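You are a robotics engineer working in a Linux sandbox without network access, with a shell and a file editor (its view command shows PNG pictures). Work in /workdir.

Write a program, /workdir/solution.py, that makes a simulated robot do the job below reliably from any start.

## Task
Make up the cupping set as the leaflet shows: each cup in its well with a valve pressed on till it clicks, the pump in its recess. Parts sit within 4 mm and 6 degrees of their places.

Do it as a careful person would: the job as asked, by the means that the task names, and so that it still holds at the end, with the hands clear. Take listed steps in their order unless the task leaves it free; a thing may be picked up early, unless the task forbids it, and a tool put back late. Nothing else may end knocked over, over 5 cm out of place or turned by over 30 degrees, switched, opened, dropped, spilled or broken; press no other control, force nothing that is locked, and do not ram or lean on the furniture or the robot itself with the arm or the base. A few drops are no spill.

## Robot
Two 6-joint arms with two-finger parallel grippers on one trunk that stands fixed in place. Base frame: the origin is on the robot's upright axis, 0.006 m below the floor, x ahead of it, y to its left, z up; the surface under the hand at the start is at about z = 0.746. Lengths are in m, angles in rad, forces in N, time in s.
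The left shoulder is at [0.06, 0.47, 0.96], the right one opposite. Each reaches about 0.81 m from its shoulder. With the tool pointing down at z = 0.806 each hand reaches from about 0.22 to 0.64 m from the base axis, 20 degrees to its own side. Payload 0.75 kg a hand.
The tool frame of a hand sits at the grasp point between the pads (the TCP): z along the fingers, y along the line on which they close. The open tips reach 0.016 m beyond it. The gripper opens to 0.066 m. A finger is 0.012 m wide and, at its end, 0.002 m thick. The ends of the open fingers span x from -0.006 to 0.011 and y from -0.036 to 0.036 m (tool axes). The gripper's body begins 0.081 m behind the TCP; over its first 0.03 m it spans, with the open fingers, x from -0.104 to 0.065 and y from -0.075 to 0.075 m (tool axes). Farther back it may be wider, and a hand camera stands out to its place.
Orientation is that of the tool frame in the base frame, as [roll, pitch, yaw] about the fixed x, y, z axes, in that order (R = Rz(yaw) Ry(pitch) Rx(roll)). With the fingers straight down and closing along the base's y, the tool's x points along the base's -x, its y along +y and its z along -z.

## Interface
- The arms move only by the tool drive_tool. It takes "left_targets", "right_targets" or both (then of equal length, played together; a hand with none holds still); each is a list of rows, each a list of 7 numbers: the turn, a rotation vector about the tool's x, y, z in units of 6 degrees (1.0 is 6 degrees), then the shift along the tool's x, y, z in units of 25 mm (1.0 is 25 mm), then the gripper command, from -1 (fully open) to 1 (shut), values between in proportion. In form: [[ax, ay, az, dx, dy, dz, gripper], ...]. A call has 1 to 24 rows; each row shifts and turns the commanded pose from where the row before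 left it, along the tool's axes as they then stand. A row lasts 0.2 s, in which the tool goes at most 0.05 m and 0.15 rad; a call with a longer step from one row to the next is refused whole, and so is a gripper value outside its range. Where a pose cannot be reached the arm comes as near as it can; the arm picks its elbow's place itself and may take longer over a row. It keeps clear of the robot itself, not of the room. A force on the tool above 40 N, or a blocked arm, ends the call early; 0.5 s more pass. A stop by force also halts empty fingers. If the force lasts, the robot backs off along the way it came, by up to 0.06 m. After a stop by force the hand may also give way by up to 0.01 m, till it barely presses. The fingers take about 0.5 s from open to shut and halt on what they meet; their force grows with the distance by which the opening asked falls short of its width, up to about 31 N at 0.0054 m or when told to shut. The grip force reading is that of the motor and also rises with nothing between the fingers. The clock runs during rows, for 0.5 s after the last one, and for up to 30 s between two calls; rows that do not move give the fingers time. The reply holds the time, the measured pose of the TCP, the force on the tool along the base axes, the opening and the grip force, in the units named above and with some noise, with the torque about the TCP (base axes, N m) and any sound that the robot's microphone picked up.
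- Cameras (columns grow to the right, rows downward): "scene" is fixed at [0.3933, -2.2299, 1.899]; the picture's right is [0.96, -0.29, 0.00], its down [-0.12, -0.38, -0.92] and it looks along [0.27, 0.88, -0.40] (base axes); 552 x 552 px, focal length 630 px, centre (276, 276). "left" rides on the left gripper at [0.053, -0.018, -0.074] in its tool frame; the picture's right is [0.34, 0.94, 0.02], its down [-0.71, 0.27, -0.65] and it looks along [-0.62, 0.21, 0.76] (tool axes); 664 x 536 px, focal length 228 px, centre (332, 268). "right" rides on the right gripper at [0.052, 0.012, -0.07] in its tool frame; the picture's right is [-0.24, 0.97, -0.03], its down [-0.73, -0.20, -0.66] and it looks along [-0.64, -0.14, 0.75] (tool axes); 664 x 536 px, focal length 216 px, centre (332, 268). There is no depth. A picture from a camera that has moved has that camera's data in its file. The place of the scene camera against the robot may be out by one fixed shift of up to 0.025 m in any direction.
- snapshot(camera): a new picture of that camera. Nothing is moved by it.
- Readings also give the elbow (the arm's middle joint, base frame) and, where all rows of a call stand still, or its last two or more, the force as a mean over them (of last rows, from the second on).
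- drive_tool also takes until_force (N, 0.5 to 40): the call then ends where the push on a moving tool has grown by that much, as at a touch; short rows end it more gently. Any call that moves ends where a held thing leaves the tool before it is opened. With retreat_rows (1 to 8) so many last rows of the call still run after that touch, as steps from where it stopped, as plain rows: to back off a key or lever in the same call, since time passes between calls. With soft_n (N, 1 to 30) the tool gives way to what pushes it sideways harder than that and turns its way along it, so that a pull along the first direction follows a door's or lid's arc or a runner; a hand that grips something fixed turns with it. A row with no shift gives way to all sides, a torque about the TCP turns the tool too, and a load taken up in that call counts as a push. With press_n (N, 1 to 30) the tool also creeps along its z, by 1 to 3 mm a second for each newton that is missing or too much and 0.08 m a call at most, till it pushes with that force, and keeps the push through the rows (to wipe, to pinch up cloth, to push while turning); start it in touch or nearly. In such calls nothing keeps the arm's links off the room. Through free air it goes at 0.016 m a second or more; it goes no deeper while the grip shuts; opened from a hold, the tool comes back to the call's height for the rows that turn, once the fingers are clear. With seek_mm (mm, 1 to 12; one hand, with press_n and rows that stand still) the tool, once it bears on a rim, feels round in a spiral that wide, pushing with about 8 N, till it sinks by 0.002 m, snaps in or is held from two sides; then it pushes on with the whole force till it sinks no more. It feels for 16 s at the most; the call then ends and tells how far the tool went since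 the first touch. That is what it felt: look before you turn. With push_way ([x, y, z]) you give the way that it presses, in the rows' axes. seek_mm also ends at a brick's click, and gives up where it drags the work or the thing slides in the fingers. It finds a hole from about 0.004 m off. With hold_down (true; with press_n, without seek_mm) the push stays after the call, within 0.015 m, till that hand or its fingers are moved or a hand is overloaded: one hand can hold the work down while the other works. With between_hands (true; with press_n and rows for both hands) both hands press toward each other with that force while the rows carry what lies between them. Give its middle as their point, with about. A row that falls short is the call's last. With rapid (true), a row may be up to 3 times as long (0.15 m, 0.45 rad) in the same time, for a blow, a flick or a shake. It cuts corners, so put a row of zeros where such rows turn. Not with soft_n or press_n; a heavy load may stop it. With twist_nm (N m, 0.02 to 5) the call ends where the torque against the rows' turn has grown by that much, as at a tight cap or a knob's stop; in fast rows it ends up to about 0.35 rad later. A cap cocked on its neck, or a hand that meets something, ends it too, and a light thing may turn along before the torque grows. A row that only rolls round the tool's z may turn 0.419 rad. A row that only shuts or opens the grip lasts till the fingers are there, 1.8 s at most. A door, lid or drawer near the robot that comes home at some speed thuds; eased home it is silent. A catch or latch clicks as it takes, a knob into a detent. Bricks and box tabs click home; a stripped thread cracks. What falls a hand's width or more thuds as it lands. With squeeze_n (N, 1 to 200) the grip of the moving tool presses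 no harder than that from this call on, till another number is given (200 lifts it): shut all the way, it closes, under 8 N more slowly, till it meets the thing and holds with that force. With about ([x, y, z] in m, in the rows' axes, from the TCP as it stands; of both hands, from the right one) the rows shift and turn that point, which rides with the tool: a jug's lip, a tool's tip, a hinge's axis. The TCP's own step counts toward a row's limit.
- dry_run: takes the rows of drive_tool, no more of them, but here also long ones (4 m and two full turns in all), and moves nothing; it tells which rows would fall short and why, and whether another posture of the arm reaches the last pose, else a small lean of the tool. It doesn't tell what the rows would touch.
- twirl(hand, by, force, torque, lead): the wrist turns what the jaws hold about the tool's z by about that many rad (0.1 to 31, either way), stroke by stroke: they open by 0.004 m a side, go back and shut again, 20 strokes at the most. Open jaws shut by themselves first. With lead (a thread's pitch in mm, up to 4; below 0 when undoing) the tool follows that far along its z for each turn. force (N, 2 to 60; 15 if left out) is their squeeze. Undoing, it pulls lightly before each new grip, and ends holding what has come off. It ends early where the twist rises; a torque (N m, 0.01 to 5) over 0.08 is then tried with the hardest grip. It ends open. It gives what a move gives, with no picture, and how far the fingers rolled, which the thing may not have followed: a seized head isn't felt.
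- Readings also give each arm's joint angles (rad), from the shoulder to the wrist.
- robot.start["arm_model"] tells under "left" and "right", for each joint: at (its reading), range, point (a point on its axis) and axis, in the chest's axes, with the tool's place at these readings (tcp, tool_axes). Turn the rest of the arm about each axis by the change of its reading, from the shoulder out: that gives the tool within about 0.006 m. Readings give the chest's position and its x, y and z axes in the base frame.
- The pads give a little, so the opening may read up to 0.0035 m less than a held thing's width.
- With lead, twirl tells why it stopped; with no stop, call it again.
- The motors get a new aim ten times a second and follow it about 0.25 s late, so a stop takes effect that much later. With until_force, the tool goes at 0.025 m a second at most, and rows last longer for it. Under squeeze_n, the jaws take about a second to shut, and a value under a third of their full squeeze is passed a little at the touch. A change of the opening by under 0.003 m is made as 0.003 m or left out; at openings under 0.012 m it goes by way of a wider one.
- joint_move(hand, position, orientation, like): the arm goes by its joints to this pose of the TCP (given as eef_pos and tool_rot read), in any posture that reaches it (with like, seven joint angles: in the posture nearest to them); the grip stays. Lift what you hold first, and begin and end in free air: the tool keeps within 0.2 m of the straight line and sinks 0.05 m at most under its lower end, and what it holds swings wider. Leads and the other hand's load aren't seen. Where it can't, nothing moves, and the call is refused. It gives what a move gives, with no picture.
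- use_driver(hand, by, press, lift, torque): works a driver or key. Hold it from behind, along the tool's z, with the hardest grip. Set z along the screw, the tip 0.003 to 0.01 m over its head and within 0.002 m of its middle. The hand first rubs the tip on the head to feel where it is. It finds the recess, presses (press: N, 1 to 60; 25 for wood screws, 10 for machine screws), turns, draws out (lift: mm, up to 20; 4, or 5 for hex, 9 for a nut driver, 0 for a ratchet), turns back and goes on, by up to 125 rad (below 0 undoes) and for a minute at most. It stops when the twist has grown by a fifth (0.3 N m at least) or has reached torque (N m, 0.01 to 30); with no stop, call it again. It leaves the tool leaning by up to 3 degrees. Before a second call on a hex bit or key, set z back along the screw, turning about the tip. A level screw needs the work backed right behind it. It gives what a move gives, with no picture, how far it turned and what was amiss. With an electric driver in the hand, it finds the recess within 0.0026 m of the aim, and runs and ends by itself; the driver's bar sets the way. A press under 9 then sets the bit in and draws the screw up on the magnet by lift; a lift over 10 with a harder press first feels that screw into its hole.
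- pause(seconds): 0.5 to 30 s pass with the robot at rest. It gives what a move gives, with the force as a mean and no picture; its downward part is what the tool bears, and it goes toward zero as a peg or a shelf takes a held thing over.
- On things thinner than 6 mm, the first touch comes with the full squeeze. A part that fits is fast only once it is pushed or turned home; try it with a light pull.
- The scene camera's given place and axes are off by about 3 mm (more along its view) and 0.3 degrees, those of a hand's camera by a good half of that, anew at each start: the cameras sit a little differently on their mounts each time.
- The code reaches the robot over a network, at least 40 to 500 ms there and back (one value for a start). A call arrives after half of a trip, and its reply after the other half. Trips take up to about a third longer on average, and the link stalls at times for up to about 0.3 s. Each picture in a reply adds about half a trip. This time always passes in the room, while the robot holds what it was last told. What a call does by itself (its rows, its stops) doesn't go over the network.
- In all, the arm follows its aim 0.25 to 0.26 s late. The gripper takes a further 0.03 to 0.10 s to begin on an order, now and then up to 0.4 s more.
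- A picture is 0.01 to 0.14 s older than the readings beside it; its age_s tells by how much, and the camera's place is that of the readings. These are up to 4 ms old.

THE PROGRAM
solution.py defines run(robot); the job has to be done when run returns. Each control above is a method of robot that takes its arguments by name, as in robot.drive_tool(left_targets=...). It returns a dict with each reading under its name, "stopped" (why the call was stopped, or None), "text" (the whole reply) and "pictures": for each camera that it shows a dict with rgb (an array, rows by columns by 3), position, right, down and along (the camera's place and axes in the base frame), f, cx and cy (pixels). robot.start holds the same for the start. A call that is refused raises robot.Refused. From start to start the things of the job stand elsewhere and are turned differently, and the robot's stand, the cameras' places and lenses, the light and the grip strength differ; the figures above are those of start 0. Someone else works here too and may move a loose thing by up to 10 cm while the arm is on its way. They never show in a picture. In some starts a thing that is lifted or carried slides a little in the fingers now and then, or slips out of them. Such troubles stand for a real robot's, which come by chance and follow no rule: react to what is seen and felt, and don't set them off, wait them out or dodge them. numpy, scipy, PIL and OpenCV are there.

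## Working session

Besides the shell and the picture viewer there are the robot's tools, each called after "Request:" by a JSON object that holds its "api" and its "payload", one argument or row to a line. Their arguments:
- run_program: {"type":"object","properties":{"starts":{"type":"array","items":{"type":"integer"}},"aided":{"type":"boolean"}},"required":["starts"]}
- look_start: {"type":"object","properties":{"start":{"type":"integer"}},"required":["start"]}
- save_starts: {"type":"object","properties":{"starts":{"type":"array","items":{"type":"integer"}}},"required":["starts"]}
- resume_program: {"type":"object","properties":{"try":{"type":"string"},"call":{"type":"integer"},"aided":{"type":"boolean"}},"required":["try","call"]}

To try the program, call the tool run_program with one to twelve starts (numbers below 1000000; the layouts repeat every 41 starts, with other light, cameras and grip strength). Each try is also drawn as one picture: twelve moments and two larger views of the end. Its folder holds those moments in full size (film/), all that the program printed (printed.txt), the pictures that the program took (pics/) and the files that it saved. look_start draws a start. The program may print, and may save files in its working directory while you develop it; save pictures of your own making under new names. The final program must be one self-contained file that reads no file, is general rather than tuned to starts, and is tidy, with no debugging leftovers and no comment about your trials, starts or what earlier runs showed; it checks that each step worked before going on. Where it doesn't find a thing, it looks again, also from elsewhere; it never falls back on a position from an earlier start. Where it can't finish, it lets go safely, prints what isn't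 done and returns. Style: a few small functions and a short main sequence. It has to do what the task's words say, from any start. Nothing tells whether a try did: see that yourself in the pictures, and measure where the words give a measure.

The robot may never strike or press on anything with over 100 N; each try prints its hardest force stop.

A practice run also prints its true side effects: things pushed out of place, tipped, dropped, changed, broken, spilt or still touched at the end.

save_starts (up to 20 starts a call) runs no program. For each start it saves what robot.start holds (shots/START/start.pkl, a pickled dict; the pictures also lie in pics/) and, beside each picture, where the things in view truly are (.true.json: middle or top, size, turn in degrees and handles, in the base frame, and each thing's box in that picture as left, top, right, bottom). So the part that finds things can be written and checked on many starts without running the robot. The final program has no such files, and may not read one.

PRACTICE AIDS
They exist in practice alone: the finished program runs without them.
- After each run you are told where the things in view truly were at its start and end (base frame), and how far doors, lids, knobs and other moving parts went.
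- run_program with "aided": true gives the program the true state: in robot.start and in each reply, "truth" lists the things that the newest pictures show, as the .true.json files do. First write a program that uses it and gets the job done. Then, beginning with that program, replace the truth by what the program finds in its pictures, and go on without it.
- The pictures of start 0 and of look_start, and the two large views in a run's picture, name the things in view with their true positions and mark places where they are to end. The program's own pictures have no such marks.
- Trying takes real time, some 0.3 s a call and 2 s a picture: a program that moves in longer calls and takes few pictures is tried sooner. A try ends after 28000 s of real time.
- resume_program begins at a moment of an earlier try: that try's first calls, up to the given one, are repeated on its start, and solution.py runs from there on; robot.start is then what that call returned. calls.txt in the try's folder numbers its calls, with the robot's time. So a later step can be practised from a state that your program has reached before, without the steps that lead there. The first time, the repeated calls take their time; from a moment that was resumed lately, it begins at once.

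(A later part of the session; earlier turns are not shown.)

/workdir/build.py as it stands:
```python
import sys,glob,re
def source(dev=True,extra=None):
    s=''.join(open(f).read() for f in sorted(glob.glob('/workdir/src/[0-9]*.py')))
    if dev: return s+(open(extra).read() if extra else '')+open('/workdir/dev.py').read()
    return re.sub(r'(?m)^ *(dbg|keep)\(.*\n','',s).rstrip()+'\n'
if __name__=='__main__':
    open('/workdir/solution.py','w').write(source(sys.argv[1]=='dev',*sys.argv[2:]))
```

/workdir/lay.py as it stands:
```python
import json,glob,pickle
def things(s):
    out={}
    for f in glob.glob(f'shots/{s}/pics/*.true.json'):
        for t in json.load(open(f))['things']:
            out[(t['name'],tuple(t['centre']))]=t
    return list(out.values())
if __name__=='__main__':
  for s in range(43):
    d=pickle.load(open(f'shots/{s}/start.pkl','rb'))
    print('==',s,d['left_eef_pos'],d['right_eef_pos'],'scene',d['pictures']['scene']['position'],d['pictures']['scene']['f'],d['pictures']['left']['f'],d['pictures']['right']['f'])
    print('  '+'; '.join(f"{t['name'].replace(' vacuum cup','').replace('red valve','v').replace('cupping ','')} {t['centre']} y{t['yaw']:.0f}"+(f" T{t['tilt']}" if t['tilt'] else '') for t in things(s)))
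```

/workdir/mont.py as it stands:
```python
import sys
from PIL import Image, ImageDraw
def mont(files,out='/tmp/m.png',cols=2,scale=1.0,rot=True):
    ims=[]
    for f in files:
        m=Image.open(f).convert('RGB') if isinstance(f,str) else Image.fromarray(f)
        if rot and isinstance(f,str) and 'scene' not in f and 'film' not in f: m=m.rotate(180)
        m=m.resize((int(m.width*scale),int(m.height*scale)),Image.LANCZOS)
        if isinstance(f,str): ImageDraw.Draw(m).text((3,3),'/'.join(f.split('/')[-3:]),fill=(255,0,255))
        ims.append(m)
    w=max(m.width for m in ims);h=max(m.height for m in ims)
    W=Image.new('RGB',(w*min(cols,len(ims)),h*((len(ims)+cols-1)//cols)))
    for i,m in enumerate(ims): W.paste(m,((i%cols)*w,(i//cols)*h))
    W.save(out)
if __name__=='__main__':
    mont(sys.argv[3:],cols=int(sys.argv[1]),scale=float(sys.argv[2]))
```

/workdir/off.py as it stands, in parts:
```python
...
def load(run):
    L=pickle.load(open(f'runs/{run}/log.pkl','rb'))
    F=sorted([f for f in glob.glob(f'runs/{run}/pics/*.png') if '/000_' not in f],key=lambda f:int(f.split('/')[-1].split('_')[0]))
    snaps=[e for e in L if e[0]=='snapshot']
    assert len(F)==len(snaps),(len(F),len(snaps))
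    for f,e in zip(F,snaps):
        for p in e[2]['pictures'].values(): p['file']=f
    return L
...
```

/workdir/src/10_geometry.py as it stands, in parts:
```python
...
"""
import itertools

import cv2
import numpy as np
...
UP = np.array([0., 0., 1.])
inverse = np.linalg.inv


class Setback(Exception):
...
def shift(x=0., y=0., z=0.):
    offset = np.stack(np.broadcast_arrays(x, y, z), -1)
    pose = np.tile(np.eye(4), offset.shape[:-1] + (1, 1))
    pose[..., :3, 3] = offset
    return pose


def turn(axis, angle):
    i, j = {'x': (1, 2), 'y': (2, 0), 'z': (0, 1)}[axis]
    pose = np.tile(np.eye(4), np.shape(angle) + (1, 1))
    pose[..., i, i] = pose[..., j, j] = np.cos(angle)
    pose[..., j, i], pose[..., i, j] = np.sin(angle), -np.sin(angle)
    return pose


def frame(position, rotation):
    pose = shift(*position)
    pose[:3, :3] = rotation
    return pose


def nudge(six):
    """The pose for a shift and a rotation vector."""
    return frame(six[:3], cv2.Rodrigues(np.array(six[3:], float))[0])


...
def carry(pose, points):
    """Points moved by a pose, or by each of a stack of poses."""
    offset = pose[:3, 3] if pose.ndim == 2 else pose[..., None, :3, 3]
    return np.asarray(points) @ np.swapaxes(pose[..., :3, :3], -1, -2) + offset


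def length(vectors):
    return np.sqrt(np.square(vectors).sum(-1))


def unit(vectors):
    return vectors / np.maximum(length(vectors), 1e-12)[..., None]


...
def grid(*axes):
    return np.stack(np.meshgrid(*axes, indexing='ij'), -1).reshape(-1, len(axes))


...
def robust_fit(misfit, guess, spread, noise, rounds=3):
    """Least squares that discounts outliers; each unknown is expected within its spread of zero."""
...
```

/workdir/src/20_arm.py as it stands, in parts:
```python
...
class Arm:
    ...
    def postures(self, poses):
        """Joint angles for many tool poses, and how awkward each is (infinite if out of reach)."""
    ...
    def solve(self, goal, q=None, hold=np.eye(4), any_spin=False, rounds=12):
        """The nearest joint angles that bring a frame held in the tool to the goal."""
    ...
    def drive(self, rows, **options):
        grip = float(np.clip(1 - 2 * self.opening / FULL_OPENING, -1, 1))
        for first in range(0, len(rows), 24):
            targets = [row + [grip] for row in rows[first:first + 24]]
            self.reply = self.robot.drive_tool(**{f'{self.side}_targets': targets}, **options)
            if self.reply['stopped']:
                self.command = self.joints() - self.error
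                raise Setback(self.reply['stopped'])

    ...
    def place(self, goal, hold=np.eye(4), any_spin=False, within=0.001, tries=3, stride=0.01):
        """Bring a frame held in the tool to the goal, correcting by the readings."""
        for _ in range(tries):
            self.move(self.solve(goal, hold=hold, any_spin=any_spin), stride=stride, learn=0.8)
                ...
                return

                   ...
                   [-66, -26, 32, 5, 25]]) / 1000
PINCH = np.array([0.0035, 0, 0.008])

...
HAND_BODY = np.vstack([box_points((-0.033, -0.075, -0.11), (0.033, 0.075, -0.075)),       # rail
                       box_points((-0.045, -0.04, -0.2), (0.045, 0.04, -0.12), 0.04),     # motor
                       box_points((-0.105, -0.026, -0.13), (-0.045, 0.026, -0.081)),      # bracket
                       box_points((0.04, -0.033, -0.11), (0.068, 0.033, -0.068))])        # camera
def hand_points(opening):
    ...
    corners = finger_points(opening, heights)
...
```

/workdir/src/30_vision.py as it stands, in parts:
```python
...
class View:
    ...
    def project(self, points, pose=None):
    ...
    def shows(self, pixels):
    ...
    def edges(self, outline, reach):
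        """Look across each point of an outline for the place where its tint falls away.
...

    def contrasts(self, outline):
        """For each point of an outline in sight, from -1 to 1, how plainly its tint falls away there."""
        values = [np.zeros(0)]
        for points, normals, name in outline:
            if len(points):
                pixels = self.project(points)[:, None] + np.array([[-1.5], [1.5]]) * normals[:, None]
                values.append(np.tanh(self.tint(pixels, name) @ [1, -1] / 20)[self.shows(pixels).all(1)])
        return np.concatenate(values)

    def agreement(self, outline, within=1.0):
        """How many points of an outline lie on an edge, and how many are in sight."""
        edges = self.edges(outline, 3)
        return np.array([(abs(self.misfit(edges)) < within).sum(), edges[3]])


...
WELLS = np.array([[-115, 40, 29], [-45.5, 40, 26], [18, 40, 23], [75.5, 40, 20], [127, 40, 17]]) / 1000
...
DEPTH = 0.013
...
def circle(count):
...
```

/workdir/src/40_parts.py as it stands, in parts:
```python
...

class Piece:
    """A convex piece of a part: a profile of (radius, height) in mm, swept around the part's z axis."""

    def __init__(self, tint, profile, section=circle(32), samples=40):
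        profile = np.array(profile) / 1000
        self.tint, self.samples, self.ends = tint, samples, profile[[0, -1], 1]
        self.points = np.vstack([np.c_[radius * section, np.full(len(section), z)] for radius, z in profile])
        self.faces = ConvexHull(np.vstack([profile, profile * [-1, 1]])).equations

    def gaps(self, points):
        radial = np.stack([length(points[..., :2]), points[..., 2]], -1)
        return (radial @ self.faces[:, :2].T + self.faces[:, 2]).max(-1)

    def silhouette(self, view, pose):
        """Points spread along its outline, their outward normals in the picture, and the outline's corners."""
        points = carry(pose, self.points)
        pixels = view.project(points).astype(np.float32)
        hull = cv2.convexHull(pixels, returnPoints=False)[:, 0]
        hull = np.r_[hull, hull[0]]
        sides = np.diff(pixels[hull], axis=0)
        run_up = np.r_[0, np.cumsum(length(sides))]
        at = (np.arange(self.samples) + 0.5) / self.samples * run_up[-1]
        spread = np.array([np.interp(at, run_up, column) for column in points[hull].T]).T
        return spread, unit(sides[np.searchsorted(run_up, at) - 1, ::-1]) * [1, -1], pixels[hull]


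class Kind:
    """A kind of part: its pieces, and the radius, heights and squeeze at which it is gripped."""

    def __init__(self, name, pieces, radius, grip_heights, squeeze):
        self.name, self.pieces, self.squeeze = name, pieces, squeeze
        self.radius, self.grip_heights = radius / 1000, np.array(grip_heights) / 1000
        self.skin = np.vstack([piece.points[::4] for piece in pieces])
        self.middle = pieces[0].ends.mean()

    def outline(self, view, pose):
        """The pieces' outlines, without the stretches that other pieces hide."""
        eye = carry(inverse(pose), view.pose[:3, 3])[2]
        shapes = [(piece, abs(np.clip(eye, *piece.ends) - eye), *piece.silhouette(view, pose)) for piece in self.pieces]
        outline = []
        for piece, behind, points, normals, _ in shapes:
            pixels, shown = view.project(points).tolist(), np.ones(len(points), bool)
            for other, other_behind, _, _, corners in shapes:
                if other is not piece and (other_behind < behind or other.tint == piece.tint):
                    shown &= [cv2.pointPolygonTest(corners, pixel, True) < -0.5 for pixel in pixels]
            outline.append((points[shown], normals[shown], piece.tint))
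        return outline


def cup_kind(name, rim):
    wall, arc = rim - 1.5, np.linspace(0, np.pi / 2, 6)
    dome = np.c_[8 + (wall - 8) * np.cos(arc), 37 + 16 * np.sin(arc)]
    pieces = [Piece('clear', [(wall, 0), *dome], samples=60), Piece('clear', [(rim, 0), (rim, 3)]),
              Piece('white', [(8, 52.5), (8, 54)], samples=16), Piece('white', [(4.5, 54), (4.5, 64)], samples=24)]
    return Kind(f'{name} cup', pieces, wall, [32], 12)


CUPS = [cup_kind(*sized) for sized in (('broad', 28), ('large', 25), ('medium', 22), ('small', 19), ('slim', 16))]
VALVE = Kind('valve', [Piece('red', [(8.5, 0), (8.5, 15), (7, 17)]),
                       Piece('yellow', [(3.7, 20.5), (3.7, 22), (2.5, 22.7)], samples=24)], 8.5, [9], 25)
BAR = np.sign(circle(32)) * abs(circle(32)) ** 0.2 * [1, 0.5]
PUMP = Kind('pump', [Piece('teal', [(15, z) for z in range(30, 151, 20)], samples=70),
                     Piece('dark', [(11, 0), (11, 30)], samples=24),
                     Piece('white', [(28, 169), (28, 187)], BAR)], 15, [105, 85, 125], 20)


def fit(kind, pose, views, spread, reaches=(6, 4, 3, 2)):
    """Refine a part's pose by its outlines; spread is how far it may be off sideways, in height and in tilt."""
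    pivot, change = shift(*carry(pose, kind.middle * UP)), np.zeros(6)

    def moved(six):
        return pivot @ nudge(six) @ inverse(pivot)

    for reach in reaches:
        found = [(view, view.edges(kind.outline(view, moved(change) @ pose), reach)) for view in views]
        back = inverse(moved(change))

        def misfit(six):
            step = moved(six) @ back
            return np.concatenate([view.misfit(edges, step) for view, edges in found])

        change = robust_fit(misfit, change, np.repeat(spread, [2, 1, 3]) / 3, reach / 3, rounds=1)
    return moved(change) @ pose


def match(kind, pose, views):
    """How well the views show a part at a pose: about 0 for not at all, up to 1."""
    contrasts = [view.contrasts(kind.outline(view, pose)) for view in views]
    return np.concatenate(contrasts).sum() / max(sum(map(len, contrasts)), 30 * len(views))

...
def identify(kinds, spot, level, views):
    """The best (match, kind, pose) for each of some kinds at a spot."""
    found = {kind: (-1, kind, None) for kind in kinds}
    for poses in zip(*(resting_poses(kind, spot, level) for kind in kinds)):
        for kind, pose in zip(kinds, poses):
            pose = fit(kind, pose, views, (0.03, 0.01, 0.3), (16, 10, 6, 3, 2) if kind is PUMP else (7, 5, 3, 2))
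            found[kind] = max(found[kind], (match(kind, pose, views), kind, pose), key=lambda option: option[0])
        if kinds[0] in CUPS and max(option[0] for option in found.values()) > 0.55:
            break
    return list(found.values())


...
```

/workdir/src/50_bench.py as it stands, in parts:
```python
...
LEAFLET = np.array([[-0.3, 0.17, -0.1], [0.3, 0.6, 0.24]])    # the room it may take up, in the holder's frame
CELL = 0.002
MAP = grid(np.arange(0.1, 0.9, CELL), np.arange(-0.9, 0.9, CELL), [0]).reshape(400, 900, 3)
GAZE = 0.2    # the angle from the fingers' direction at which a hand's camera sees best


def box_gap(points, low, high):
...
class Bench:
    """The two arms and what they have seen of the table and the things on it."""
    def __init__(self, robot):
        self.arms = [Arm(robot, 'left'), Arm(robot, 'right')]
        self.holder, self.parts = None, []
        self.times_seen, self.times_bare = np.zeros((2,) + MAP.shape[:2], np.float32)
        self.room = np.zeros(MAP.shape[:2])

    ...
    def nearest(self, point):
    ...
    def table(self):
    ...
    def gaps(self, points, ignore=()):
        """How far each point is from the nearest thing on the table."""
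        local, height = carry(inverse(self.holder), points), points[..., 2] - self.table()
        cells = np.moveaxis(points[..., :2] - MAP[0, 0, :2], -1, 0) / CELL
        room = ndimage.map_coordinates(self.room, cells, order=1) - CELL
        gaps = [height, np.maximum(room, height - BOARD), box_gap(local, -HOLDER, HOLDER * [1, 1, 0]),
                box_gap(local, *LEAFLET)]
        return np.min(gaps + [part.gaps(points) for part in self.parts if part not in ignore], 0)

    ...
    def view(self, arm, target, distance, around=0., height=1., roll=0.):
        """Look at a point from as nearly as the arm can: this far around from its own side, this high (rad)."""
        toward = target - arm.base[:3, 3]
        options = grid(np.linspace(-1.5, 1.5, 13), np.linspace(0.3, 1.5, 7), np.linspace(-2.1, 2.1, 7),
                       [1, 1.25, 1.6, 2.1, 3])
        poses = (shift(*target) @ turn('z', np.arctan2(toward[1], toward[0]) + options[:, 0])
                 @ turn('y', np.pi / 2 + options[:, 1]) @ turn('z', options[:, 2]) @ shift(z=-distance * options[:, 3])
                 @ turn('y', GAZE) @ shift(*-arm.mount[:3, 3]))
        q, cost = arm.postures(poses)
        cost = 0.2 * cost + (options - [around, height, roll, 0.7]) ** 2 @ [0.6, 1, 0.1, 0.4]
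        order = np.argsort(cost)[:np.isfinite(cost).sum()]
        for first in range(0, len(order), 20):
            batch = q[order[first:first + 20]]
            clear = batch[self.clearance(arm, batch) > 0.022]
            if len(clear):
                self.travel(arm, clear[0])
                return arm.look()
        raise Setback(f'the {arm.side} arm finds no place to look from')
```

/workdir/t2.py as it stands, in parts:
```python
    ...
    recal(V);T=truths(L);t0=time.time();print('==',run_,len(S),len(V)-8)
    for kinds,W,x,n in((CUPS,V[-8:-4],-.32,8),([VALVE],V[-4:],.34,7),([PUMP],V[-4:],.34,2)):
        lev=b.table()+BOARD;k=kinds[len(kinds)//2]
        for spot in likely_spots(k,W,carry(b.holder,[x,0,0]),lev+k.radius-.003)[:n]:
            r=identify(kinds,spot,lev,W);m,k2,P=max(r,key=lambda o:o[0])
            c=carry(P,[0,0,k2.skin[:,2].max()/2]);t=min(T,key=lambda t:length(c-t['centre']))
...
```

```bash
cd /workdir && python3 - <<'EOF'
p='/workdir/src/40_parts.py';s=open(p).read()
a=s.index("class Kind:");b=s.index("    def outline(self")
s=s[:a]+'''class Kind:
    """A kind of part: its pieces, the tool poses that grip it, and the turns about its axis that leave it alike."""

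    def __init__(self, name, pieces, heights, bite, squeeze, rolls=(0,), symmetry=36):
        self.name, self.pieces, self.squeeze = name, pieces, squeeze
        self.skin = np.vstack([piece.points[::4] for piece in pieces])
        self.radius, self.middle, self.height = pieces[0].points[0, 0], pieces[0].ends.mean(), self.skin[:, 2].max()
        self.pinch = FINGERTIP - bite / 1000 * UP
        self.spins = turn('z', np.arange(symmetry) * 2 * np.pi / symmetry)
        self.leans, roll, height = grid(np.radians(np.arange(-161, 162, 7)), np.radians(rolls), heights).T
        self.grips = turn('z', roll) @ shift(z=height / 1000) @ turn('y', np.pi - self.leans) @ shift(*-self.pinch)
        self.widths = np.full(len(self.grips), 2 * self.radius)

    def gaps(self, points):
        return np.min([piece.gaps(points) for piece in self.pieces], 0)

'''+s[b:]
a=s.index("def cup_kind");
s=s[:a]+'''def cup_kind(name, rim):
    wall, arc = rim - 2, np.linspace(0, np.pi / 2, 6)
    dome = np.c_[8 + (wall - 8) * np.cos(arc), 37 + 16 * np.sin(arc)]
    pieces = [Piece('clear', [(wall, 0), *dome], 60), Piece('clear', [(rim, 0.3), (rim, 3)], 40),
              Piece('white', [(8, 51.5), (8, 54.6)], 16), Piece('white', [(4.5, 54.6), (4.5, 63), (3.9, 63.8)], 24)]
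    return Kind(f'{name} cup', pieces, heights=[30], bite=10, squeeze=14)


CUPS = [cup_kind(*sized) for sized in (('broad', 28), ('large', 25), ('medium', 22), ('small', 19), ('slim', 16))]
VALVE = Kind('valve', [Piece('red', [(8.4, 0.3), (8.4, 14.5), (6.8, 16.7)], 40),
                       Piece('yellow', [(3.6, 20), (3.6, 22), (2.5, 22.7)], 24)], heights=[9], bite=5, squeeze=31)
BAR = np.sign(circle(32)) * abs(circle(32)) ** 0.2 * [0.49, 1]
PUMP = Kind('pump', [Piece('teal', [(14.8, z) for z in range(30, 151, 20)], 70), Piece('dark', [(11, 1), (11, 30)], 24),
                     Piece('white', [(27.8, 169.3), (27.8, 186.8)], 40, BAR)],
            heights=[80, 100, 120], bite=5.5, squeeze=25, rolls=(-20, -10, 0, 10, 20), symmetry=2)


def fit(kind, pose, views, slack=0.005, spread=(0.03, 0.01, 0.3)):
    """Refine a part's pose by the edges within some slack of its outlines.

    The spread tells how far the pose may be off sideways, in height and in tilt.
    """
    pivot, change = shift(*carry(pose, kind.middle * UP)), np.zeros(6)
    reaches = np.array([slack * view.focal / length(view.pose[:3, 3] - pivot[:3, 3]) for view in views])

    def moved(six):
        return pivot @ nudge(six) @ inverse(pivot)

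    for share in (1, 0.6, 0.3, 0.1, 0):
        found = [(view, view.edges(kind.outline(view, moved(change) @ pose), round(2 + share * reach)))
                 for view, reach in zip(views, reaches)]
        back = inverse(moved(change))

        def misfit(six):
            step = moved(six) @ back
            return np.concatenate([view.misfit(edges, step) for view, edges in found])

        change = robust_fit(misfit, change, np.repeat(spread, [2, 1, 3]) / 3, 0.7 + share * reaches.mean() / 3, 1)
    return moved(change) @ pose


def match(kind, pose, views):
    """How well the views show a part at a pose: about 0 for not at all, up to 1."""
    contrasts = np.concatenate([view.contrasts(kind.outline(view, pose)) for view in views])
    return contrasts.sum() / max(len(contrasts), 25 * len(views))


def likely_spots(kind, views, level):
    """The places where two or more views agree on a kind's tint, the plainest first."""
    points = MAP + (level + (0.032 if kind in CUPS else kind.radius - 0.003)) * UP
    size, total, count = np.sqrt(kind.radius * kind.middle) / CELL, 0, 0
    for view in views:
        pixels = view.project(points)
        shown = view.shows(pixels) & (unit(view.pose[:3, 3] - points)[..., 2] > 0.4)
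        tint = view.tint(pixels, kind.pieces[0].tint)
        rich = shown * np.tanh(np.maximum(tint - np.percentile(tint[shown], 70), 0) / (40 if kind in CUPS else 150))
        total += shown * (cv2.GaussianBlur(rich, (0, 0), 0.5 * size) - cv2.GaussianBlur(rich, (0, 0), 2 * size))
        count += shown
    strength = cv2.GaussianBlur(total / (count + 1) * (count > 1), (0, 0), 0.3 * size)
    peaks = (strength == ndimage.maximum_filter(strength, int(1.5 * size))) & (strength > 0.04)
    return points[peaks][np.argsort(-strength[peaks])]


def resting_poses(kind, spot, count):
    """Ways for a part to rest on a spot: standing, if it can, and lying in so many directions."""
    lying = (shift(*spot + kind.radius * UP) @ turn('z', np.arange(count) * 2 * np.pi / count) @ turn('y', np.pi / 2)
             @ shift(z=-kind.middle))
    return list(lying) if kind is PUMP else [shift(*spot), *lying]


def identify(kinds, spot, views):
    """For each of some kinds, the (match, kind, pose) that best explains what rests on a spot."""
    def trial(kind, pose, slack):
        pose = fit(kind, pose, views, slack)
        return match(kind, pose, views), kind, pose

    views = [view for view in views if view.shows(view.project(spot[None] + 0.01 * UP))]
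    views = sorted(views, key=lambda view: length(view.pose[:3, 3] - spot))[:3]
    if len(views) < 2:
        return []
    found = [trial(kind, shift(*spot), 0.01) for kind in kinds if kind in CUPS]
    if found and max(found, key=first)[0] > 0.65:
        return found
    found += [trial(kind, pose, 0.003 + 0.12 * kind.height) for kind in kinds[::2]
              for pose in resting_poses(kind, spot, 24 if kind is PUMP else 10)]
    return [trial(kind, max(found, key=first)[2], 0.005) for kind in kinds]


class Part:
    """A part and its pose; that is None while it is in a hand or has not been found."""

    def __init__(self, kind):
        self.kind, self.pose, self.seat = kind, None, None

    def middle(self):
        return carry(self.pose, self.kind.middle * UP)

    def gaps(self, points):
        gaps = length(points - self.middle()) - 0.7 * self.kind.height
        near = gaps < 0.03
        gaps[near] = self.kind.gaps(carry(inverse(self.pose), points[near]))
        return gaps


'''
s=s.replace("profile, section=circle(32), samples=40","profile, samples, section=circle(32)")
s=s.replace("class Piece:",'''CELL = 0.002
MAP = grid(np.arange(400) * CELL + 0.1, np.arange(900) * CELL - 0.9, [0]).reshape(400, 900, 3)


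class Piece:''')
open(p,'w').write(s)
p='/workdir/src/50_bench.py';s=open(p).read()
a=s.index("CELL =");b=s.index("GAZE =");s=s[:a]+s[b:]
s=s.replace("GAZE = 0.2 ","GAZE = 0.25 ")
s=s.replace("self.holder, self.parts = None, []","self.holder, self.parts = None, [Part(kind) for kind in CUPS + [VALVE] * 5 + [PUMP]]")
s=s.replace("if part not in ignore]","if part.pose is not None and part not in ignore]")
open(p,'w').write(s)
p='/workdir/src/10_geometry.py';s=open(p).read()
s=s.replace("import itertools\n","import itertools\nimport operator\n").replace("inverse = np.linalg.inv\n","inverse = np.linalg.inv\nfirst = operator.itemgetter(0)\n");open(p,'w').write(s)
p='/workdir/src/20_arm.py';s=open(p).read()
s=s.replace("PINCH = np.array([0.0035, 0, 0.008])","FINGERTIP = np.array([0.0037, 0, 0.0155])").replace("PINCH","FINGERTIP - 0.005 * UP").replace("for first in range(0, len(rows), 24)","for at in range(0, len(rows), 24)").replace("rows[first:first + 24]","rows[at:at + 24]");open(p,'w').write(s)
p='/workdir/src/50_bench.py';s=open(p).read()
s=s.replace("for first in range(0, len(order), 20)","for at in range(0, len(order), 20)").replace("order[first:first + 20]","order[at:at + 20]").replace("key=lambda option: option[0]","key=first");open(p,'w').write(s)
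p='/workdir/t2.py';s=open(p).read()
s=s.replace("likely_spots(k,W,carry(b.holder,[x,0,0]),lev+k.radius-.003)","likely_spots(k,W,lev)").replace("r=identify(kinds,spot,lev,W);","r=identify(kinds,np.r_[spot[:2],lev],W)\n            if not r: continue\n            ").replace("(CUPS,V[-8:-4],-.32,8),([VALVE],V[-4:],.34,7)","(CUPS,V[-8:-4],-.32,7),([VALVE],V[-4:],.34,6)");open(p,'w').write(s)
EOF
python3 t2.py 008_start3 008_start39 008_start5 008_start27 007_start0 | grep -v '^valve'
```

```text
== 008_start3 13 13
broad cup [0.81, 0.76, 0.52, 0.49, 0.45] tilt 0 | broad vacuum cup [-2.9  4.5  1.5] 0
large cup [0.68, 0.91, 0.72, 0.55, 0.44] tilt 0 | large vacuum cup [-4.1  3.4  2.8] 0
medium cup [0.39, 0.48, 0.81, 0.74, 0.58] tilt 1 | medium vacuum cup [-4.3  4.8  1.1] 0
slim cup [0.21, 0.34, 0.44, 0.61, 0.93] tilt 0 | slim vacuum cup [-4.6  3.7  2.2] 0
small cup [0.4, 0.59, 0.55, 0.84, 0.79] tilt 5 | small vacuum cup [-1.   2.7 -1.1] 0
broad cup [0.26, 0.25, 0.19, 0.13, 0.2] tilt 105 | medium vacuum cup [267.9 136.5 -15.3] 0
large cup [0.13, 0.14, 0.11, 0.09, 0.1] tilt 88 | small vacuum cup [96.3 -4.4 -7. ] 0
pump [0.87] tilt 90 | hand pump [3.3 2.8 1.5] 0
3.6664676666259766
== 008_start39 13 13
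broad cup [0.87, 0.77, 0.57, 0.43, 0.41] tilt 15 | broad vacuum cup [ 6.8 -9.7 -0.5] 15
large cup [0.6, 0.85, 0.72, 0.56, 0.45] tilt 1 | large vacuum cup [ 7.  -8.   1.2] 0
medium cup [0.42, 0.59, 0.86, 0.72, 0.45] tilt 0 | medium vacuum cup [ 7.1 -8.8  0.9] 0
small cup [0.44, 0.46, 0.58, 0.84, 0.76] tilt 3 | small vacuum cup [ 6.  -9.2  2.2] 0
slim cup [0.36, 0.46, 0.48, 0.55, 0.88] tilt 0 | slim vacuum cup [ 7.1 -7.5  3.2] 0
broad cup [0.45, 0.44, 0.39, 0.25, 0.27] tilt 91 | cupping set leaflet [ -58.4   50.  -102.5] 0
broad cup [0.5, 0.47, 0.33, 0.26, 0.28] tilt 86 | cupping set leaflet [ -89.9  -13.4 -106.4] 0
pump [0.83] tilt 91 | hand pump [-3.5 -8.7  2. ] 0
2.7654173374176025
== 008_start5 13 13
broad cup [0.85, 0.76, 0.62, 0.48, 0.33] tilt 0 | broad vacuum cup [ 4.5 -6.4  0.8] 0
medium cup [0.46, 0.61, 0.86, 0.74, 0.61] tilt 1 | medium vacuum cup [ 5.7 -6.2  2.8] 0
large cup [0.7, 0.84, 0.77, 0.57, 0.43] tilt 1 | large vacuum cup [ 3.3 -2.7  6.9] 0
large cup [0.38, 0.45, 0.44, 0.31, 0.27] tilt 99 | cupping holder [196.5  85.6   8.3] 0
slim cup [0.28, 0.28, 0.4, 0.6, 0.91] tilt 1 | slim vacuum cup [ 4.  -4.5  6.3] 0
small cup [0.01, 0.06, 0.11, 0.17, 0.12] tilt 93 | cupping set leaflet [-36.   95.7 -93.6] 0
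small cup [0.13, 0.24, 0.3, 0.46, 0.44] tilt 89 | cupping set leaflet [ -81.9  102.2 -115.9] 0
pump [0.76] tilt 90 | hand pump [-4.5 -8.4  2. ] 0
3.935163736343384
== 008_start27 13 13
broad cup [0.8, 0.76, 0.55, 0.49, 0.34] tilt 1 | broad vacuum cup [-3.1 -0.5  0.7] 0
large cup [0.47, 0.89, 0.69, 0.51, 0.4] tilt 1 | large vacuum cup [-4.6 -0.6  2.1] 0
medium cup [0.3, 0.45, 0.5, 0.31, 0.33] tilt 103 | broad vacuum cup [181.4   8.4 -11.3] 0
small cup [0.33, 0.38, 0.58, 0.88, 0.76] tilt 2 | small vacuum cup [-3.9 -0.6  2. ] 0
small cup [0.21, 0.2, 0.41, 0.61, 0.46] tilt 81 | cupping holder [169.  -13.   11.4] 0
broad cup [0.24, 0.23, 0.21, 0.2, 0.13] tilt 80 | cupping set leaflet [ 23.   98.6 -98.7] 0
small cup [0.15, 0.22, 0.24, 0.26, 0.23] tilt 88 | cupping set leaflet [  33.5  204.6 -105.7] 0
pump [0.88] tilt 90 | hand pump [-2.9 -0.   0.2] 0
pump [0.36] tilt 82 | cupping set leaflet [ -47.6  -92.4 -109.4] 0
5.419585227966309
== 007_start0 14 14
broad cup [0.79, 0.74, 0.51, 0.35, 0.34] tilt 0 | broad vacuum cup [ 1.4 -2.  -1.3] 0
medium cup [0.26, 0.53, 0.83, 0.71, 0.45] tilt 1 | medium vacuum cup [ 1.  -1.1 -0.7] 0
medium cup [0.77, 0.83, 0.83, 0.5, 0.38] tilt 2 | large vacuum cup [-6.3  0.5 12.7] 0
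small cup [0.47, 0.63, 0.69, 0.82, 0.77] tilt 2 | small vacuum cup [ 1.9 -2.8 -1.6] 0
slim cup [0.17, 0.07, 0.5, 0.46, 0.6] tilt 85 | slim vacuum cup [ 0.7 -1.7  8.1] 91
small cup [0.26, 0.32, 0.37, 0.42, 0.35] tilt 107 | cupping set leaflet [-112.1   65.8 -117.3] 0
small cup [0.19, 0.26, 0.26, 0.42, 0.39] tilt 95 | cupping set leaflet [-122.9   72.2 -115.1] 0
pump [0.79] tilt 89 | hand pump [ 0.5 -3.  -1.1] 0
3.916095733642578
```

```bash
cd /workdir && python3 - <<'EOF'
p='/workdir/src/30_vision.py';s=open(p).read()
a=s.index("    def contrasts(self");b=s.index("    def agreement(")
s=s[:a]+'''    def contrasts(self, outline):
        """For each point of an outline in sight, from -1 to 1, how plainly its tint falls away just there."""
        edges, values = self.edges(outline, 3), [np.zeros(0)]
        offset = np.linalg.solve(edges[2].T @ edges[2] + 8 * np.eye(2), -edges[2].T @ self.misfit(edges))
        for points, normals, name in outline:
            if len(points):
                pixels = (self.project(points) + offset)[:, None] + np.arange(-4, 5)[:, None] * normals[:, None]
                tints = self.tint(pixels, name)
                falls = tints[:, :-2] - tints[:, 2:]
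                plain = np.tanh(falls[:, 3] / 10) * np.minimum(1, 1.2 * abs(falls[:, 3]) / (abs(falls).max(1) + 1e-6))
                values.append(plain[self.shows(pixels[:, 3:6]).all(1)])
        return np.concatenate(values)

'''+s[b:];open(p,'w').write(s)
EOF
python3 t2.py 008_start3 008_start39 008_start5 008_start27 007_start0 008_start21 | sed 's/ vacuum cup//; s/cupping //' | awk '/^valve/{printf "%s ", $2; next} {print}'
```

```text
== 008_start3 13 13
broad cup [0.84, 0.75, 0.51, 0.51, 0.46] tilt 0 | broad [-2.9  4.5  1.5] 0
large cup [0.63, 0.92, 0.65, 0.48, 0.4] tilt 0 | large [-4.1  3.4  2.8] 0
medium cup [0.38, 0.46, 0.84, 0.75, 0.56] tilt 1 | medium [-4.3  4.8  1.1] 0
slim cup [0.21, 0.32, 0.39, 0.5, 0.95] tilt 0 | slim [-4.6  3.7  2.2] 0
small cup [0.39, 0.54, 0.52, 0.81, 0.74] tilt 5 | small [-1.   2.7 -1.1] 0
broad cup [0.23, 0.2, 0.14, 0.11, 0.16] tilt 105 | medium [267.9 136.5 -15.3] 0
medium cup [0.11, 0.12, 0.13, 0.12, 0.12] tilt 87 | small [ 98.8  -5.3 -13.6] 0
[0.79] [0.83] [0.91] [0.86] [0.86] [0.46] pump [0.87] tilt 90 | hand pump [3.3 2.8 1.5] 0
4.239194631576538
== 008_start39 13 13
broad cup [0.9, 0.75, 0.51, 0.43, 0.41] tilt 15 | broad [ 6.8 -9.7 -0.5] 15
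large cup [0.51, 0.89, 0.6, 0.48, 0.38] tilt 1 | large [ 7.  -8.   1.2] 0
medium cup [0.36, 0.54, 0.88, 0.65, 0.4] tilt 0 | medium [ 7.1 -8.8  0.9] 0
small cup [0.41, 0.41, 0.53, 0.81, 0.66] tilt 3 | small [ 6.  -9.2  2.2] 0
slim cup [0.32, 0.4, 0.42, 0.5, 0.92] tilt 0 | slim [ 7.1 -7.5  3.2] 0
broad cup [0.45, 0.26, 0.23, 0.3, 0.29] tilt 97 | set leaflet [ -84.    21.2 -100.5] 0
broad cup [0.51, 0.48, 0.3, 0.26, 0.3] tilt 86 | set leaflet [ -89.9  -13.4 -106.4] 0
[0.96] [0.92] [0.97] [0.35] [0.5] [0.43] pump [0.81] tilt 91 | hand pump [-3.4 -8.7  1.9] 0
3.431001901626587
== 008_start5 13 13
broad cup [0.83, 0.65, 0.54, 0.4, 0.31] tilt 0 | broad [ 4.5 -6.4  0.8] 0
medium cup [0.4, 0.53, 0.79, 0.56, 0.46] tilt 1 | medium [ 5.7 -6.2  2.8] 0
large cup [0.63, 0.87, 0.64, 0.45, 0.41] tilt 1 | large [ 3.3 -2.7  6.9] 0
medium cup [0.31, 0.42, 0.44, 0.26, 0.26] tilt 92 | broad [ 120.  -169.3  -16.8] 0
slim cup [0.26, 0.26, 0.33, 0.56, 0.88] tilt 1 | slim [ 4.  -4.5  6.3] 0
slim cup [0.06, 0.09, 0.12, 0.08, 0.18] tilt 93 | set leaflet [-39.6  94.8 -91.8] 0
small cup [0.11, 0.25, 0.24, 0.41, 0.41] tilt 89 | set leaflet [ -81.9  102.2 -115.9] 0
[0.99] [0.86] [0.93] [0.99] [0.36] [0.28] pump [0.8] tilt 90 | hand pump [-4.5 -8.4  2.1] 0
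3.888406991958618
== 008_start27 13 13
broad cup [0.84, 0.74, 0.49, 0.44, 0.3] tilt 1 | broad [-3.1 -0.5  0.7] 0
large cup [0.39, 0.88, 0.61, 0.47, 0.33] tilt 1 | large [-4.6 -0.6  2.1] 0
medium cup [0.24, 0.43, 0.5, 0.35, 0.36] tilt 103 | broad [181.4   8.4 -11.3] 0
small cup [0.31, 0.32, 0.51, 0.88, 0.69] tilt 2 | small [-3.9 -0.6  2. ] 0
small cup [0.18, 0.18, 0.48, 0.64, 0.47] tilt 81 | holder [169.  -13.   11.4] 0
broad cup [0.28, 0.27, 0.25, 0.19, 0.1] tilt 94 | set leaflet [  41.5   78.2 -112.1] 0
small cup [0.14, 0.13, 0.23, 0.31, 0.28] tilt 91 | set leaflet [  62.4  191.2 -124.9] 0
[0.98] [0.93] [0.92] [0.99] [0.97] [0.38] pump [0.85] tilt 90 | hand pump [-2.9 -0.   0.2] 0
pump [0.3] tilt 82 | set leaflet [ -47.6  -92.4 -109.4] 0
5.577542781829834
== 007_start0 14 14
broad cup [0.83, 0.69, 0.46, 0.32, 0.32] tilt 0 | broad [ 1.4 -2.  -1.3] 0
medium cup [0.23, 0.47, 0.84, 0.63, 0.37] tilt 1 | medium [ 1.  -1.1 -0.7] 0
large cup [0.66, 0.83, 0.75, 0.43, 0.39] tilt 1 | large [ 1.4 -1.7 -1.3] 0
small cup [0.38, 0.49, 0.61, 0.79, 0.72] tilt 2 | small [ 1.9 -2.8 -1.6] 0
slim cup [0.13, 0.07, 0.48, 0.47, 0.59] tilt 85 | slim [ 0.7 -1.7  8.1] 91
small cup [0.23, 0.36, 0.39, 0.42, 0.4] tilt 107 | set leaflet [-112.1   65.8 -117.3] 0
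slim cup [0.18, 0.19, 0.21, 0.39, 0.4] tilt 94 | set leaflet [-127.4   71.4 -110.3] 0
[0.92] [0.92] [0.97] [0.96] [0.96] [0.48] pump [0.8] tilt 90 | hand pump [ 0.6 -2.7 -1.4] 0
3.9479756355285645
== 008_start21 13 18
slim cup [0.14, 0.12, 0.09, 0.1, 0.15] tilt 93 | slim [-66.1 -83.1  -8. ] 0
broad cup [0.91, 0.75, 0.43, 0.38, 0.27] tilt 1 | broad [ 0.4 -1.  -1.7] 0
medium cup [0.28, 0.45, 0.91, 0.66, 0.51] tilt 0 | medium [ 0.8 -0.1  0.2] 0
large cup [0.39, 0.69, 0.5, 0.38, 0.3] tilt 2 | large [-0.8 -1.2 -0.5] 0
slim cup [0.29, 0.34, 0.4, 0.55, 0.93] tilt 0 | slim [-0.2  0.2 -1.1] 0
large cup [0.27, 0.34, 0.27, 0.3, 0.14] tilt 106 | set leaflet [-203.4   43.3 -103.9] 0
[0.98] [0.98] [0.96] [0.96] [0.96] [0.28] pump [0.81] tilt 90 | hand pump [-4.6 -4.5 -2.3] 0
3.6836137771606445
```

```bash
cd /workdir && cat > src/60_plan.py <<'EOF'
# ---------------------------------------------------------------- planning

PLAY = 0.009    # how much wider than a part the fingers open
Plan = collections.namedtuple('Plan', 'cost arm width pick place final')


def squared(arm, pose):
    """The same pose of a round part, spun so that its y axis is level and, if it stands, across the arm's reach."""
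    z = pose[:3, 2]
    y = unit(np.cross(z, (pose - arm.base)[:3, 3] * [1, 1, 0] if z[2] > 0.7 else -UP))
    return frame(pose[:3, 3], np.c_[np.cross(y, z), y, z])


def grip_costs(bench, arm, part, pose, rough=False):
    """For each grip on a part at a pose, how awkward and cramped it is at best, and the tool's pose for that."""
    kind = part.kind
    tools = squared(arm, pose) @ kind.spins @ kind.grips[:, None]
    costs, downward = np.full(tools.shape[:2], np.inf), (tools[..., 2, 2] < -0.3) & (abs(tools[..., 2, 1]) < 0.6)
    costs[downward] = arm.postures(tools[downward])[1] + 3 * tools[downward][:, 2, 1] ** 2
    for width in np.unique(kind.widths):
        chosen, hand = (costs < 4) & (kind.widths == width)[:, None], hand_points(width + PLAY)
        hand = hand[ConvexHull(hand).vertices] if rough else hand
        points = carry(tools[chosen], hand)
        gaps = points[..., 2] - bench.table() if rough else bench.gaps(points, [part])
        ease = (gaps / (0.003 + 0.12 * (FINGERTIP[2] - hand[:, 2]))).min(-1)
        costs[chosen] += np.where(ease > 0.1, 2 * np.maximum(0, 1 - ease) ** 2, np.inf)
    costs[costs >= 4] = np.inf
    best = range(len(costs)), costs.argmin(1)
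    return costs[best] + kind.drawbacks, tools[best]


def free_spots(bench, part, count=24):
    """Places on the bare table with room for a part, the handiest first."""
    need = 0.035 + 0.25 * part.kind.height
    spots = MAP[::20, ::20][bench.room[::20, ::20] > need] + bench.table() * UP
    spots = spots[bench.gaps(spots + need * UP, [part]) > 0.8 * need - 0.006]
    reaches = np.array([length(spots - arm.base[:3, 3]) for arm in bench.arms])
    for_both, for_one = reaches.max(0), abs(reaches.min(0) - 0.5) + 0.5 * length(spots - bench.holder[:3, 3])
    return spots[np.union1d(np.argsort(for_both)[:count * 2 // 3], np.argsort(for_one)[:count // 3])]


def plan_move(bench, part, goal):
    """The best next move of a part: straight to its goal, or to a spot from where another grip gets it there."""
    kind = part.kind
    picks = {arm: grip_costs(bench, arm, part, part.pose) for arm in bench.arms}
    ends = {arm: grip_costs(bench, arm, part, goal) for arm in bench.arms}

    def best_leg(starts, stops, final):
        legs = []
        for arm in bench.arms:
            costs = starts[arm][0] + stops[arm][0] + final * kind.seating_drawbacks
            grip = costs.argmin()
            legs.append(Plan(costs[grip], arm, kind.widths[grip], starts[arm][1][grip], stops[arm][1][grip], final))
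        return min(legs, key=first)

    def by_way_of(pose, rough):
        stops = {arm: grip_costs(bench, arm, part, pose, rough) for arm in bench.arms}
        leg = best_leg(picks, stops, False)
        return leg._replace(cost=leg.cost + best_leg(stops, ends, True).cost + 0.3)

    plans = [best_leg(picks, ends, True)]
    if plans[0].cost > 1 + sum(min(costs.min() for costs, _ in table.values()) for table in (picks, ends)):
        poses = [pose for spot in free_spots(bench, part) for pose in resting_poses(kind, spot, 0 if kind in CUPS else 12)
                 if bench.gaps(carry(pose, kind.skin) + 0.004 * UP, [part]).min() > 0.002]
        plans += [by_way_of(pose, False) for pose in sorted(poses, key=lambda pose: by_way_of(pose, True).cost)[:6]]
    return min(plans, key=first)


EOF
python3 - <<'EOF'
p='/workdir/src/10_geometry.py';s=open(p).read()
s=s.replace("import itertools\n","import collections\nimport itertools\n");open(p,'w').write(s)
p='/workdir/src/40_parts.py';s=open(p).read()
a=s.index("        self.leans, roll");b=s.index("    def gaps(self, points):\n        return np.min([piece")
s=s[:a]+'''        lean, roll, height = grid(np.radians(np.arange(-161, 162, 7)), np.radians(rolls), heights).T
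        self.grips = turn('z', roll) @ shift(z=height / 1000) @ turn('y', np.pi - lean) @ shift(*-self.pinch)
        self.widths = np.full(len(lean), 2 * self.radius)
        in_the_way = self.gaps(carry(self.grips, HAND_BODY)).min(1) < 0.004
        self.drawbacks = np.where(in_the_way, np.inf, abs(height - np.mean(heights)) / 60)
        self.seating_drawbacks = np.cos(lean) ** 2 if symmetry == 2 else 0.5 * (lean - 0.4) ** 2

    def add_endwise_grip(self):
        """A grip on both ends, for moving a part that lies across the arm's reach."""
        self.grips = np.r_[self.grips, [shift(z=self.height / 2) @ turn('x', side * np.pi / 2) @ shift(*-self.pinch)
                                        for side in (-1, 1)]]
        self.widths, self.drawbacks = np.r_[self.widths, [self.height] * 2], np.r_[self.drawbacks, [1.5] * 2]
        self.seating_drawbacks = np.r_[self.seating_drawbacks, [np.inf] * 2]

'''+s[b:]
s=s.replace("BAR = ","VALVE.add_endwise_grip()\nBAR = ")
s=s.replace("np.arange(count) * 2 * np.pi / count) @ turn('y', np.pi / 2)\n             @","np.linspace(0, 2 * np.pi, count, endpoint=False))\n             @ turn('y', np.pi / 2) @")
open(p,'w').write(s)
EOF
cat > t5.py <<'EOF'
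from off import *
import sys
SEATS=[shift(*w[:2],-DEPTH) for w in WELLS];PSEAT=shift(-.0925,-.044,.002)@turn('y',np.pi/2)
def mock(s,rng):
    class R: start=pickle.load(open(f'shots/{s}/start.pkl','rb'))
    b=Bench(R);T=lay.things(s);H=[t for t in T if 'holder' in t['name']][0];b.holder=shift(*H['centre'])@shift(z=.011)@turn('z',np.radians(H['yaw']))
    bare=MAP[...,0]>.2
    for t in T:
        if 'board' in t['name'] or 'holder' in t['name']:
            loc=carry(inverse(shift(*t['centre'])@turn('z',np.radians(t['yaw']))),MAP);bare&=(abs(loc[...,:2])>np.array(t['size'][:2])/2).any(-1);continue
        p=[p for p in b.parts if p.kind.name.split()[0] in t['name'] and p.pose is None]
        if not p: continue
        p=p[0];k=p.kind
        if k is PUMP: p.pose=shift(*t['centre'])@turn('z',np.radians(t['yaw']))@turn('y',np.pi/2)@shift(z=-.0935)
        else: p.pose=shift(*t['centre'])@turn('z',rng.uniform(0,6.28))@turn('y',np.radians(t['tilt']))@shift(z=-k.height/2)
    b.room=ndimage.distance_transform_edt(bare)*CELL
    return b
if __name__=='__main__':
  for s in map(int,sys.argv[1:]):
    b=mock(s,np.random.default_rng(s));t0=time.time();out=[]
    order=sorted(range(5),key=lambda i:-min(length(carry(b.holder,SEATS[i][:3,3])-a.base[:3,3]) for a in b.arms))
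    for p,g in [(b.parts[i],SEATS[i]) for i in order]+[(b.parts[5+i],SEATS[i]@shift(z=.0546)) for i in order]+[(b.parts[10],PSEAT)]:
        if p.pose is not None:
            pl=plan_move(b,p,b.holder@g);d=length((p.middle()-b.nearest(p.middle()).base[:3,3])[:2])
            out.append(f"{p.kind.name[:2]}{'' if p.pose[2,2]>.7 else '_'} {pl.arm.side[0]}{'' if pl.final else '*'}{'E' if abs(pl.width-.0227)<1e-4 else ''} {pl.cost:.1f} t{np.degrees(np.arccos(-pl.place[2,2]))*-np.sign(pl.place[2,0]):.0f}"+(f' d{d:.2f}' if pl.cost>4 else ''))
        p.pose=b.holder@g
    print(s,round(time.time()-t0),' | '.join(out),flush=True)
EOF
export OMP_NUM_THREADS=1 OPENBLAS_NUM_THREADS=1; (python3 t5.py $(seq 0 2 20) > /tmp/a.txt 2>&1 &  python3 t5.py $(seq 1 2 21) > /tmp/b.txt 2>&1; wait); cat /tmp/a.txt /tmp/b.txt
```

```text
<string>:852: RuntimeWarning: invalid value encountered in multiply
0 7 sl_ l* 2.2 t56 | sm l 0.0 t28 | me l 0.0 t21 | la l 0.0 t21 | br l 0.0 t21 | va_ r 0.8 t70 | va_ r 1.1 t70 | va_ r 1.5 t70 | va_ l inf t-161 d0.46 | va l 0.6 t42 | pu_ l inf t108 d0.60
2 5 sl l 0.0 t14 | sm l 0.0 t21 | me l 0.0 t21 | la l 0.0 t14 | br l 0.0 t21 | va_ l inf t-161 d0.52 | va_ r 0.7 t70 | va_ r 0.8 t70 | va_ r 2.7 t70 | va_ l inf t-161 d0.39 | pu_ l inf t108 d0.54
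4 7 la l 0.0 t28 | me l* 0.3 t28 | br l 0.0 t21 | sm l* 0.3 t14 | sl l* 0.3 t21 | va_ r 0.6 t56 | va_ r 0.7 t70 | va_ r 1.3 t56 | va_ r 0.6 t56 | va r 0.0 t7 | pu_ l inf t108 d0.45
6 7 br l* 0.3 t14 | la l* 0.3 t21 | me l* 0.3 t14 | sm r 0.2 t42 | sl l* 0.3 t49 | va r 0.1 t14 | va r 0.0 t7 | va_ l inf t-161 d0.25 | va r 0.0 t7 | va_ l inf t-161 d0.37 | pu_ l inf t108 d0.37
8 10 br l 0.4 t28 | la l* 0.3 t21 | me l* 0.3 t14 | sm r 0.0 t21 | sl l* 0.3 t35 | va r 0.0 t7 | va r 0.0 t7 | va_ r 3.0 t63 | va_ l inf t-161 d0.33 | va_ r 1.6 t63 | pu_ l inf t108 d0.32
10 5 la l 0.5 t49 | br l 0.0 t35 | me l* 0.3 t14 | sm l* 0.3 t21 | sl l* 0.3 t14 | va r 0.3 t35 | va_ l inf t-161 d0.36 | va_ r 0.8 t70 | va_ l inf t-161 d0.54 | pu_ l inf t108 d0.49
12 8 sm l 0.0 t35 | sl l* 0.3 t14 | me l 0.0 t21 | la l 0.0 t21 | br l 0.0 t21 | va_ l inf t-161 d0.60 | va_ r 1.0 t70 | va_ l inf t-161 d0.50 | va r 1.4 t56 | va l 1.0 t49 | pu_ l inf t108 d0.51
14 7 sl l 0.0 t28 | sm l 0.0 t21 | me l 0.0 t21 | la l 0.0 t21 | br l 0.0 t21 | va_ r 1.0 t-35 | va_ r 0.9 t70 | va_ r 1.4 t70 | va_ l inf t-161 d0.34 | va_ l inf t-161 d0.57 | pu_ l inf t108 d0.51
16 6 la l 0.2 t35 | br l 0.0 t21 | me l* 0.3 t21 | sm l* 0.3 t14 | sl l* 0.3 t21 | va_ r 1.0 t63 | va_ l inf t-161 d0.49 | va r 0.5 t21 | va_ r 0.7 t70 | va_ r 0.9 t70 | pu_ l inf t108 d0.40
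18 6 me l 0.0 t21 | sm l 0.6 t35 | la l 0.0 t21 | sl l* 0.3 t14 | br l 0.0 t21 | va_ r 1.7 t63 | va_ r 1.1 t70 | va r 0.3 t35 | va_ r 0.7 t70 | va r 0.5 t56 | pu_ l inf t108 d0.46
20 6 me l 0.0 t14 | sm l 0.0 t21 | sl l* 0.3 t14 | la l 0.0 t21 | br l 0.0 t21 | va_ r 0.3 t56 | va_ l inf t-161 d0.49 | va_ r 1.0 t70 | va_ r 0.6 t70 | va r 0.4 t35 | pu_ l inf t108 d0.46
<string>:852: RuntimeWarning: invalid value encountered in multiply
1 7 me l 0.4 t35 | la l 0.0 t21 | sm l* 0.3 t14 | sl l* 0.3 t14 | br l 0.0 t21 | va_ r 1.3 t70 | va_ r 1.0 t70 | va_ r 1.2 t63 | va_ r 0.8 t63 | va_ l inf t-161 d0.50 | pu_ l inf t108 d0.47
3 7 la l 0.2 t49 | br l 0.0 t35 | me l* 0.3 t28 | sm l* 0.3 t28 | va r 1.2 t42 | va l inf t-161 d0.45 | va r 0.2 t28 | va_ r 2.7 t70 | va_ r 1.4 t49 | pu_ l inf t108 d0.49
5 6 la l 0.0 t21 | br l 0.0 t21 | me l 0.6 t42 | sm l* 0.3 t42 | sl l* 0.3 t42 | va_ r 2.8 t70 | va_ l inf t-161 d0.41 | va_ r 1.0 t63 | va_ r 2.6 t70 | va_ r 0.7 t70 | pu_ l inf t108 d0.37
7 9 me l 0.2 t49 | la l 0.3 t28 | sm l* 0.3 t14 | br l 0.0 t21 | sl l* 0.3 t14 | va_ l inf t-161 d0.55 | va_ l inf t-161 d0.47 | va_ l inf t-161 d0.43 | va_ l inf t-161 d0.36 | va_ r 1.0 t70 | pu_ l inf t108 d0.48
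9 7 la l 0.0 t21 | me l 0.1 t28 | br l 0.0 t21 | sm l* 0.3 t49 | sl l* 0.3 t35 | va_ r 0.9 t63 | va r 0.0 t7 | va_ l inf t-161 d0.42 | va r 0.0 t7 | va_ r 1.4 t70 | pu_ l inf t108 d0.40
11 6 sm l 0.0 t28 | me l 0.0 t14 | sl l* 0.3 t42 | la l 0.0 t21 | br l 0.0 t21 | va_ r 0.9 t63 | va_ r 1.0 t70 | va_ l inf t-161 d0.44 | va l inf t-161 d0.45 | pu_ l inf t108 d0.51
13 6 sm l 0.3 t49 | me l 0.0 t28 | sl l* 0.3 t21 | la l 0.0 t21 | br l 0.0 t21 | va_ r 0.8 t70 | va_ r 0.7 t70 | va_ l inf t-161 d0.57 | va_ l inf t-161 d0.64 | va_ l inf t-161 d0.49 | pu_ l inf t108 d0.57
15 5 sl l 0.0 t21 | sm l 0.0 t21 | me l 0.0 t21 | la l 0.0 t21 | br l 0.0 t21 | va_ r 1.1 t70 | va r 0.5 t56 | va_ l inf t-161 d0.39 | pu_ l inf t108 d0.49
17 8 me l 0.4 t42 | sm l* 0.3 t14 | la l 0.0 t28 | sl l* 0.3 t14 | br l 0.0 t21 | va_ r 2.5 t70 | va_ l inf t-161 d0.45 | va_ r 1.1 t70 | va_ r 0.8 t70 | va l inf t-161 d0.52 | pu_ l inf t108 d0.59
19 8 me l 0.0 t21 | la l 0.0 t14 | sm l* 0.3 t21 | br l 0.0 t21 | sl l* 0.3 t42 | va_ r 1.6 t63 | va_ l inf t-161 d0.47 | va_ r 1.4 t70 | va r 0.5 t42 | va_ r 0.8 t56 | pu_ l inf t108 d0.38
21 1 sl l 0.0 t21 | sm l 0.0 t21 | me l 0.0 t14 | la l 0.0 t21 | br l 0.0 t21 | pu_ l inf t108 d0.64
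```

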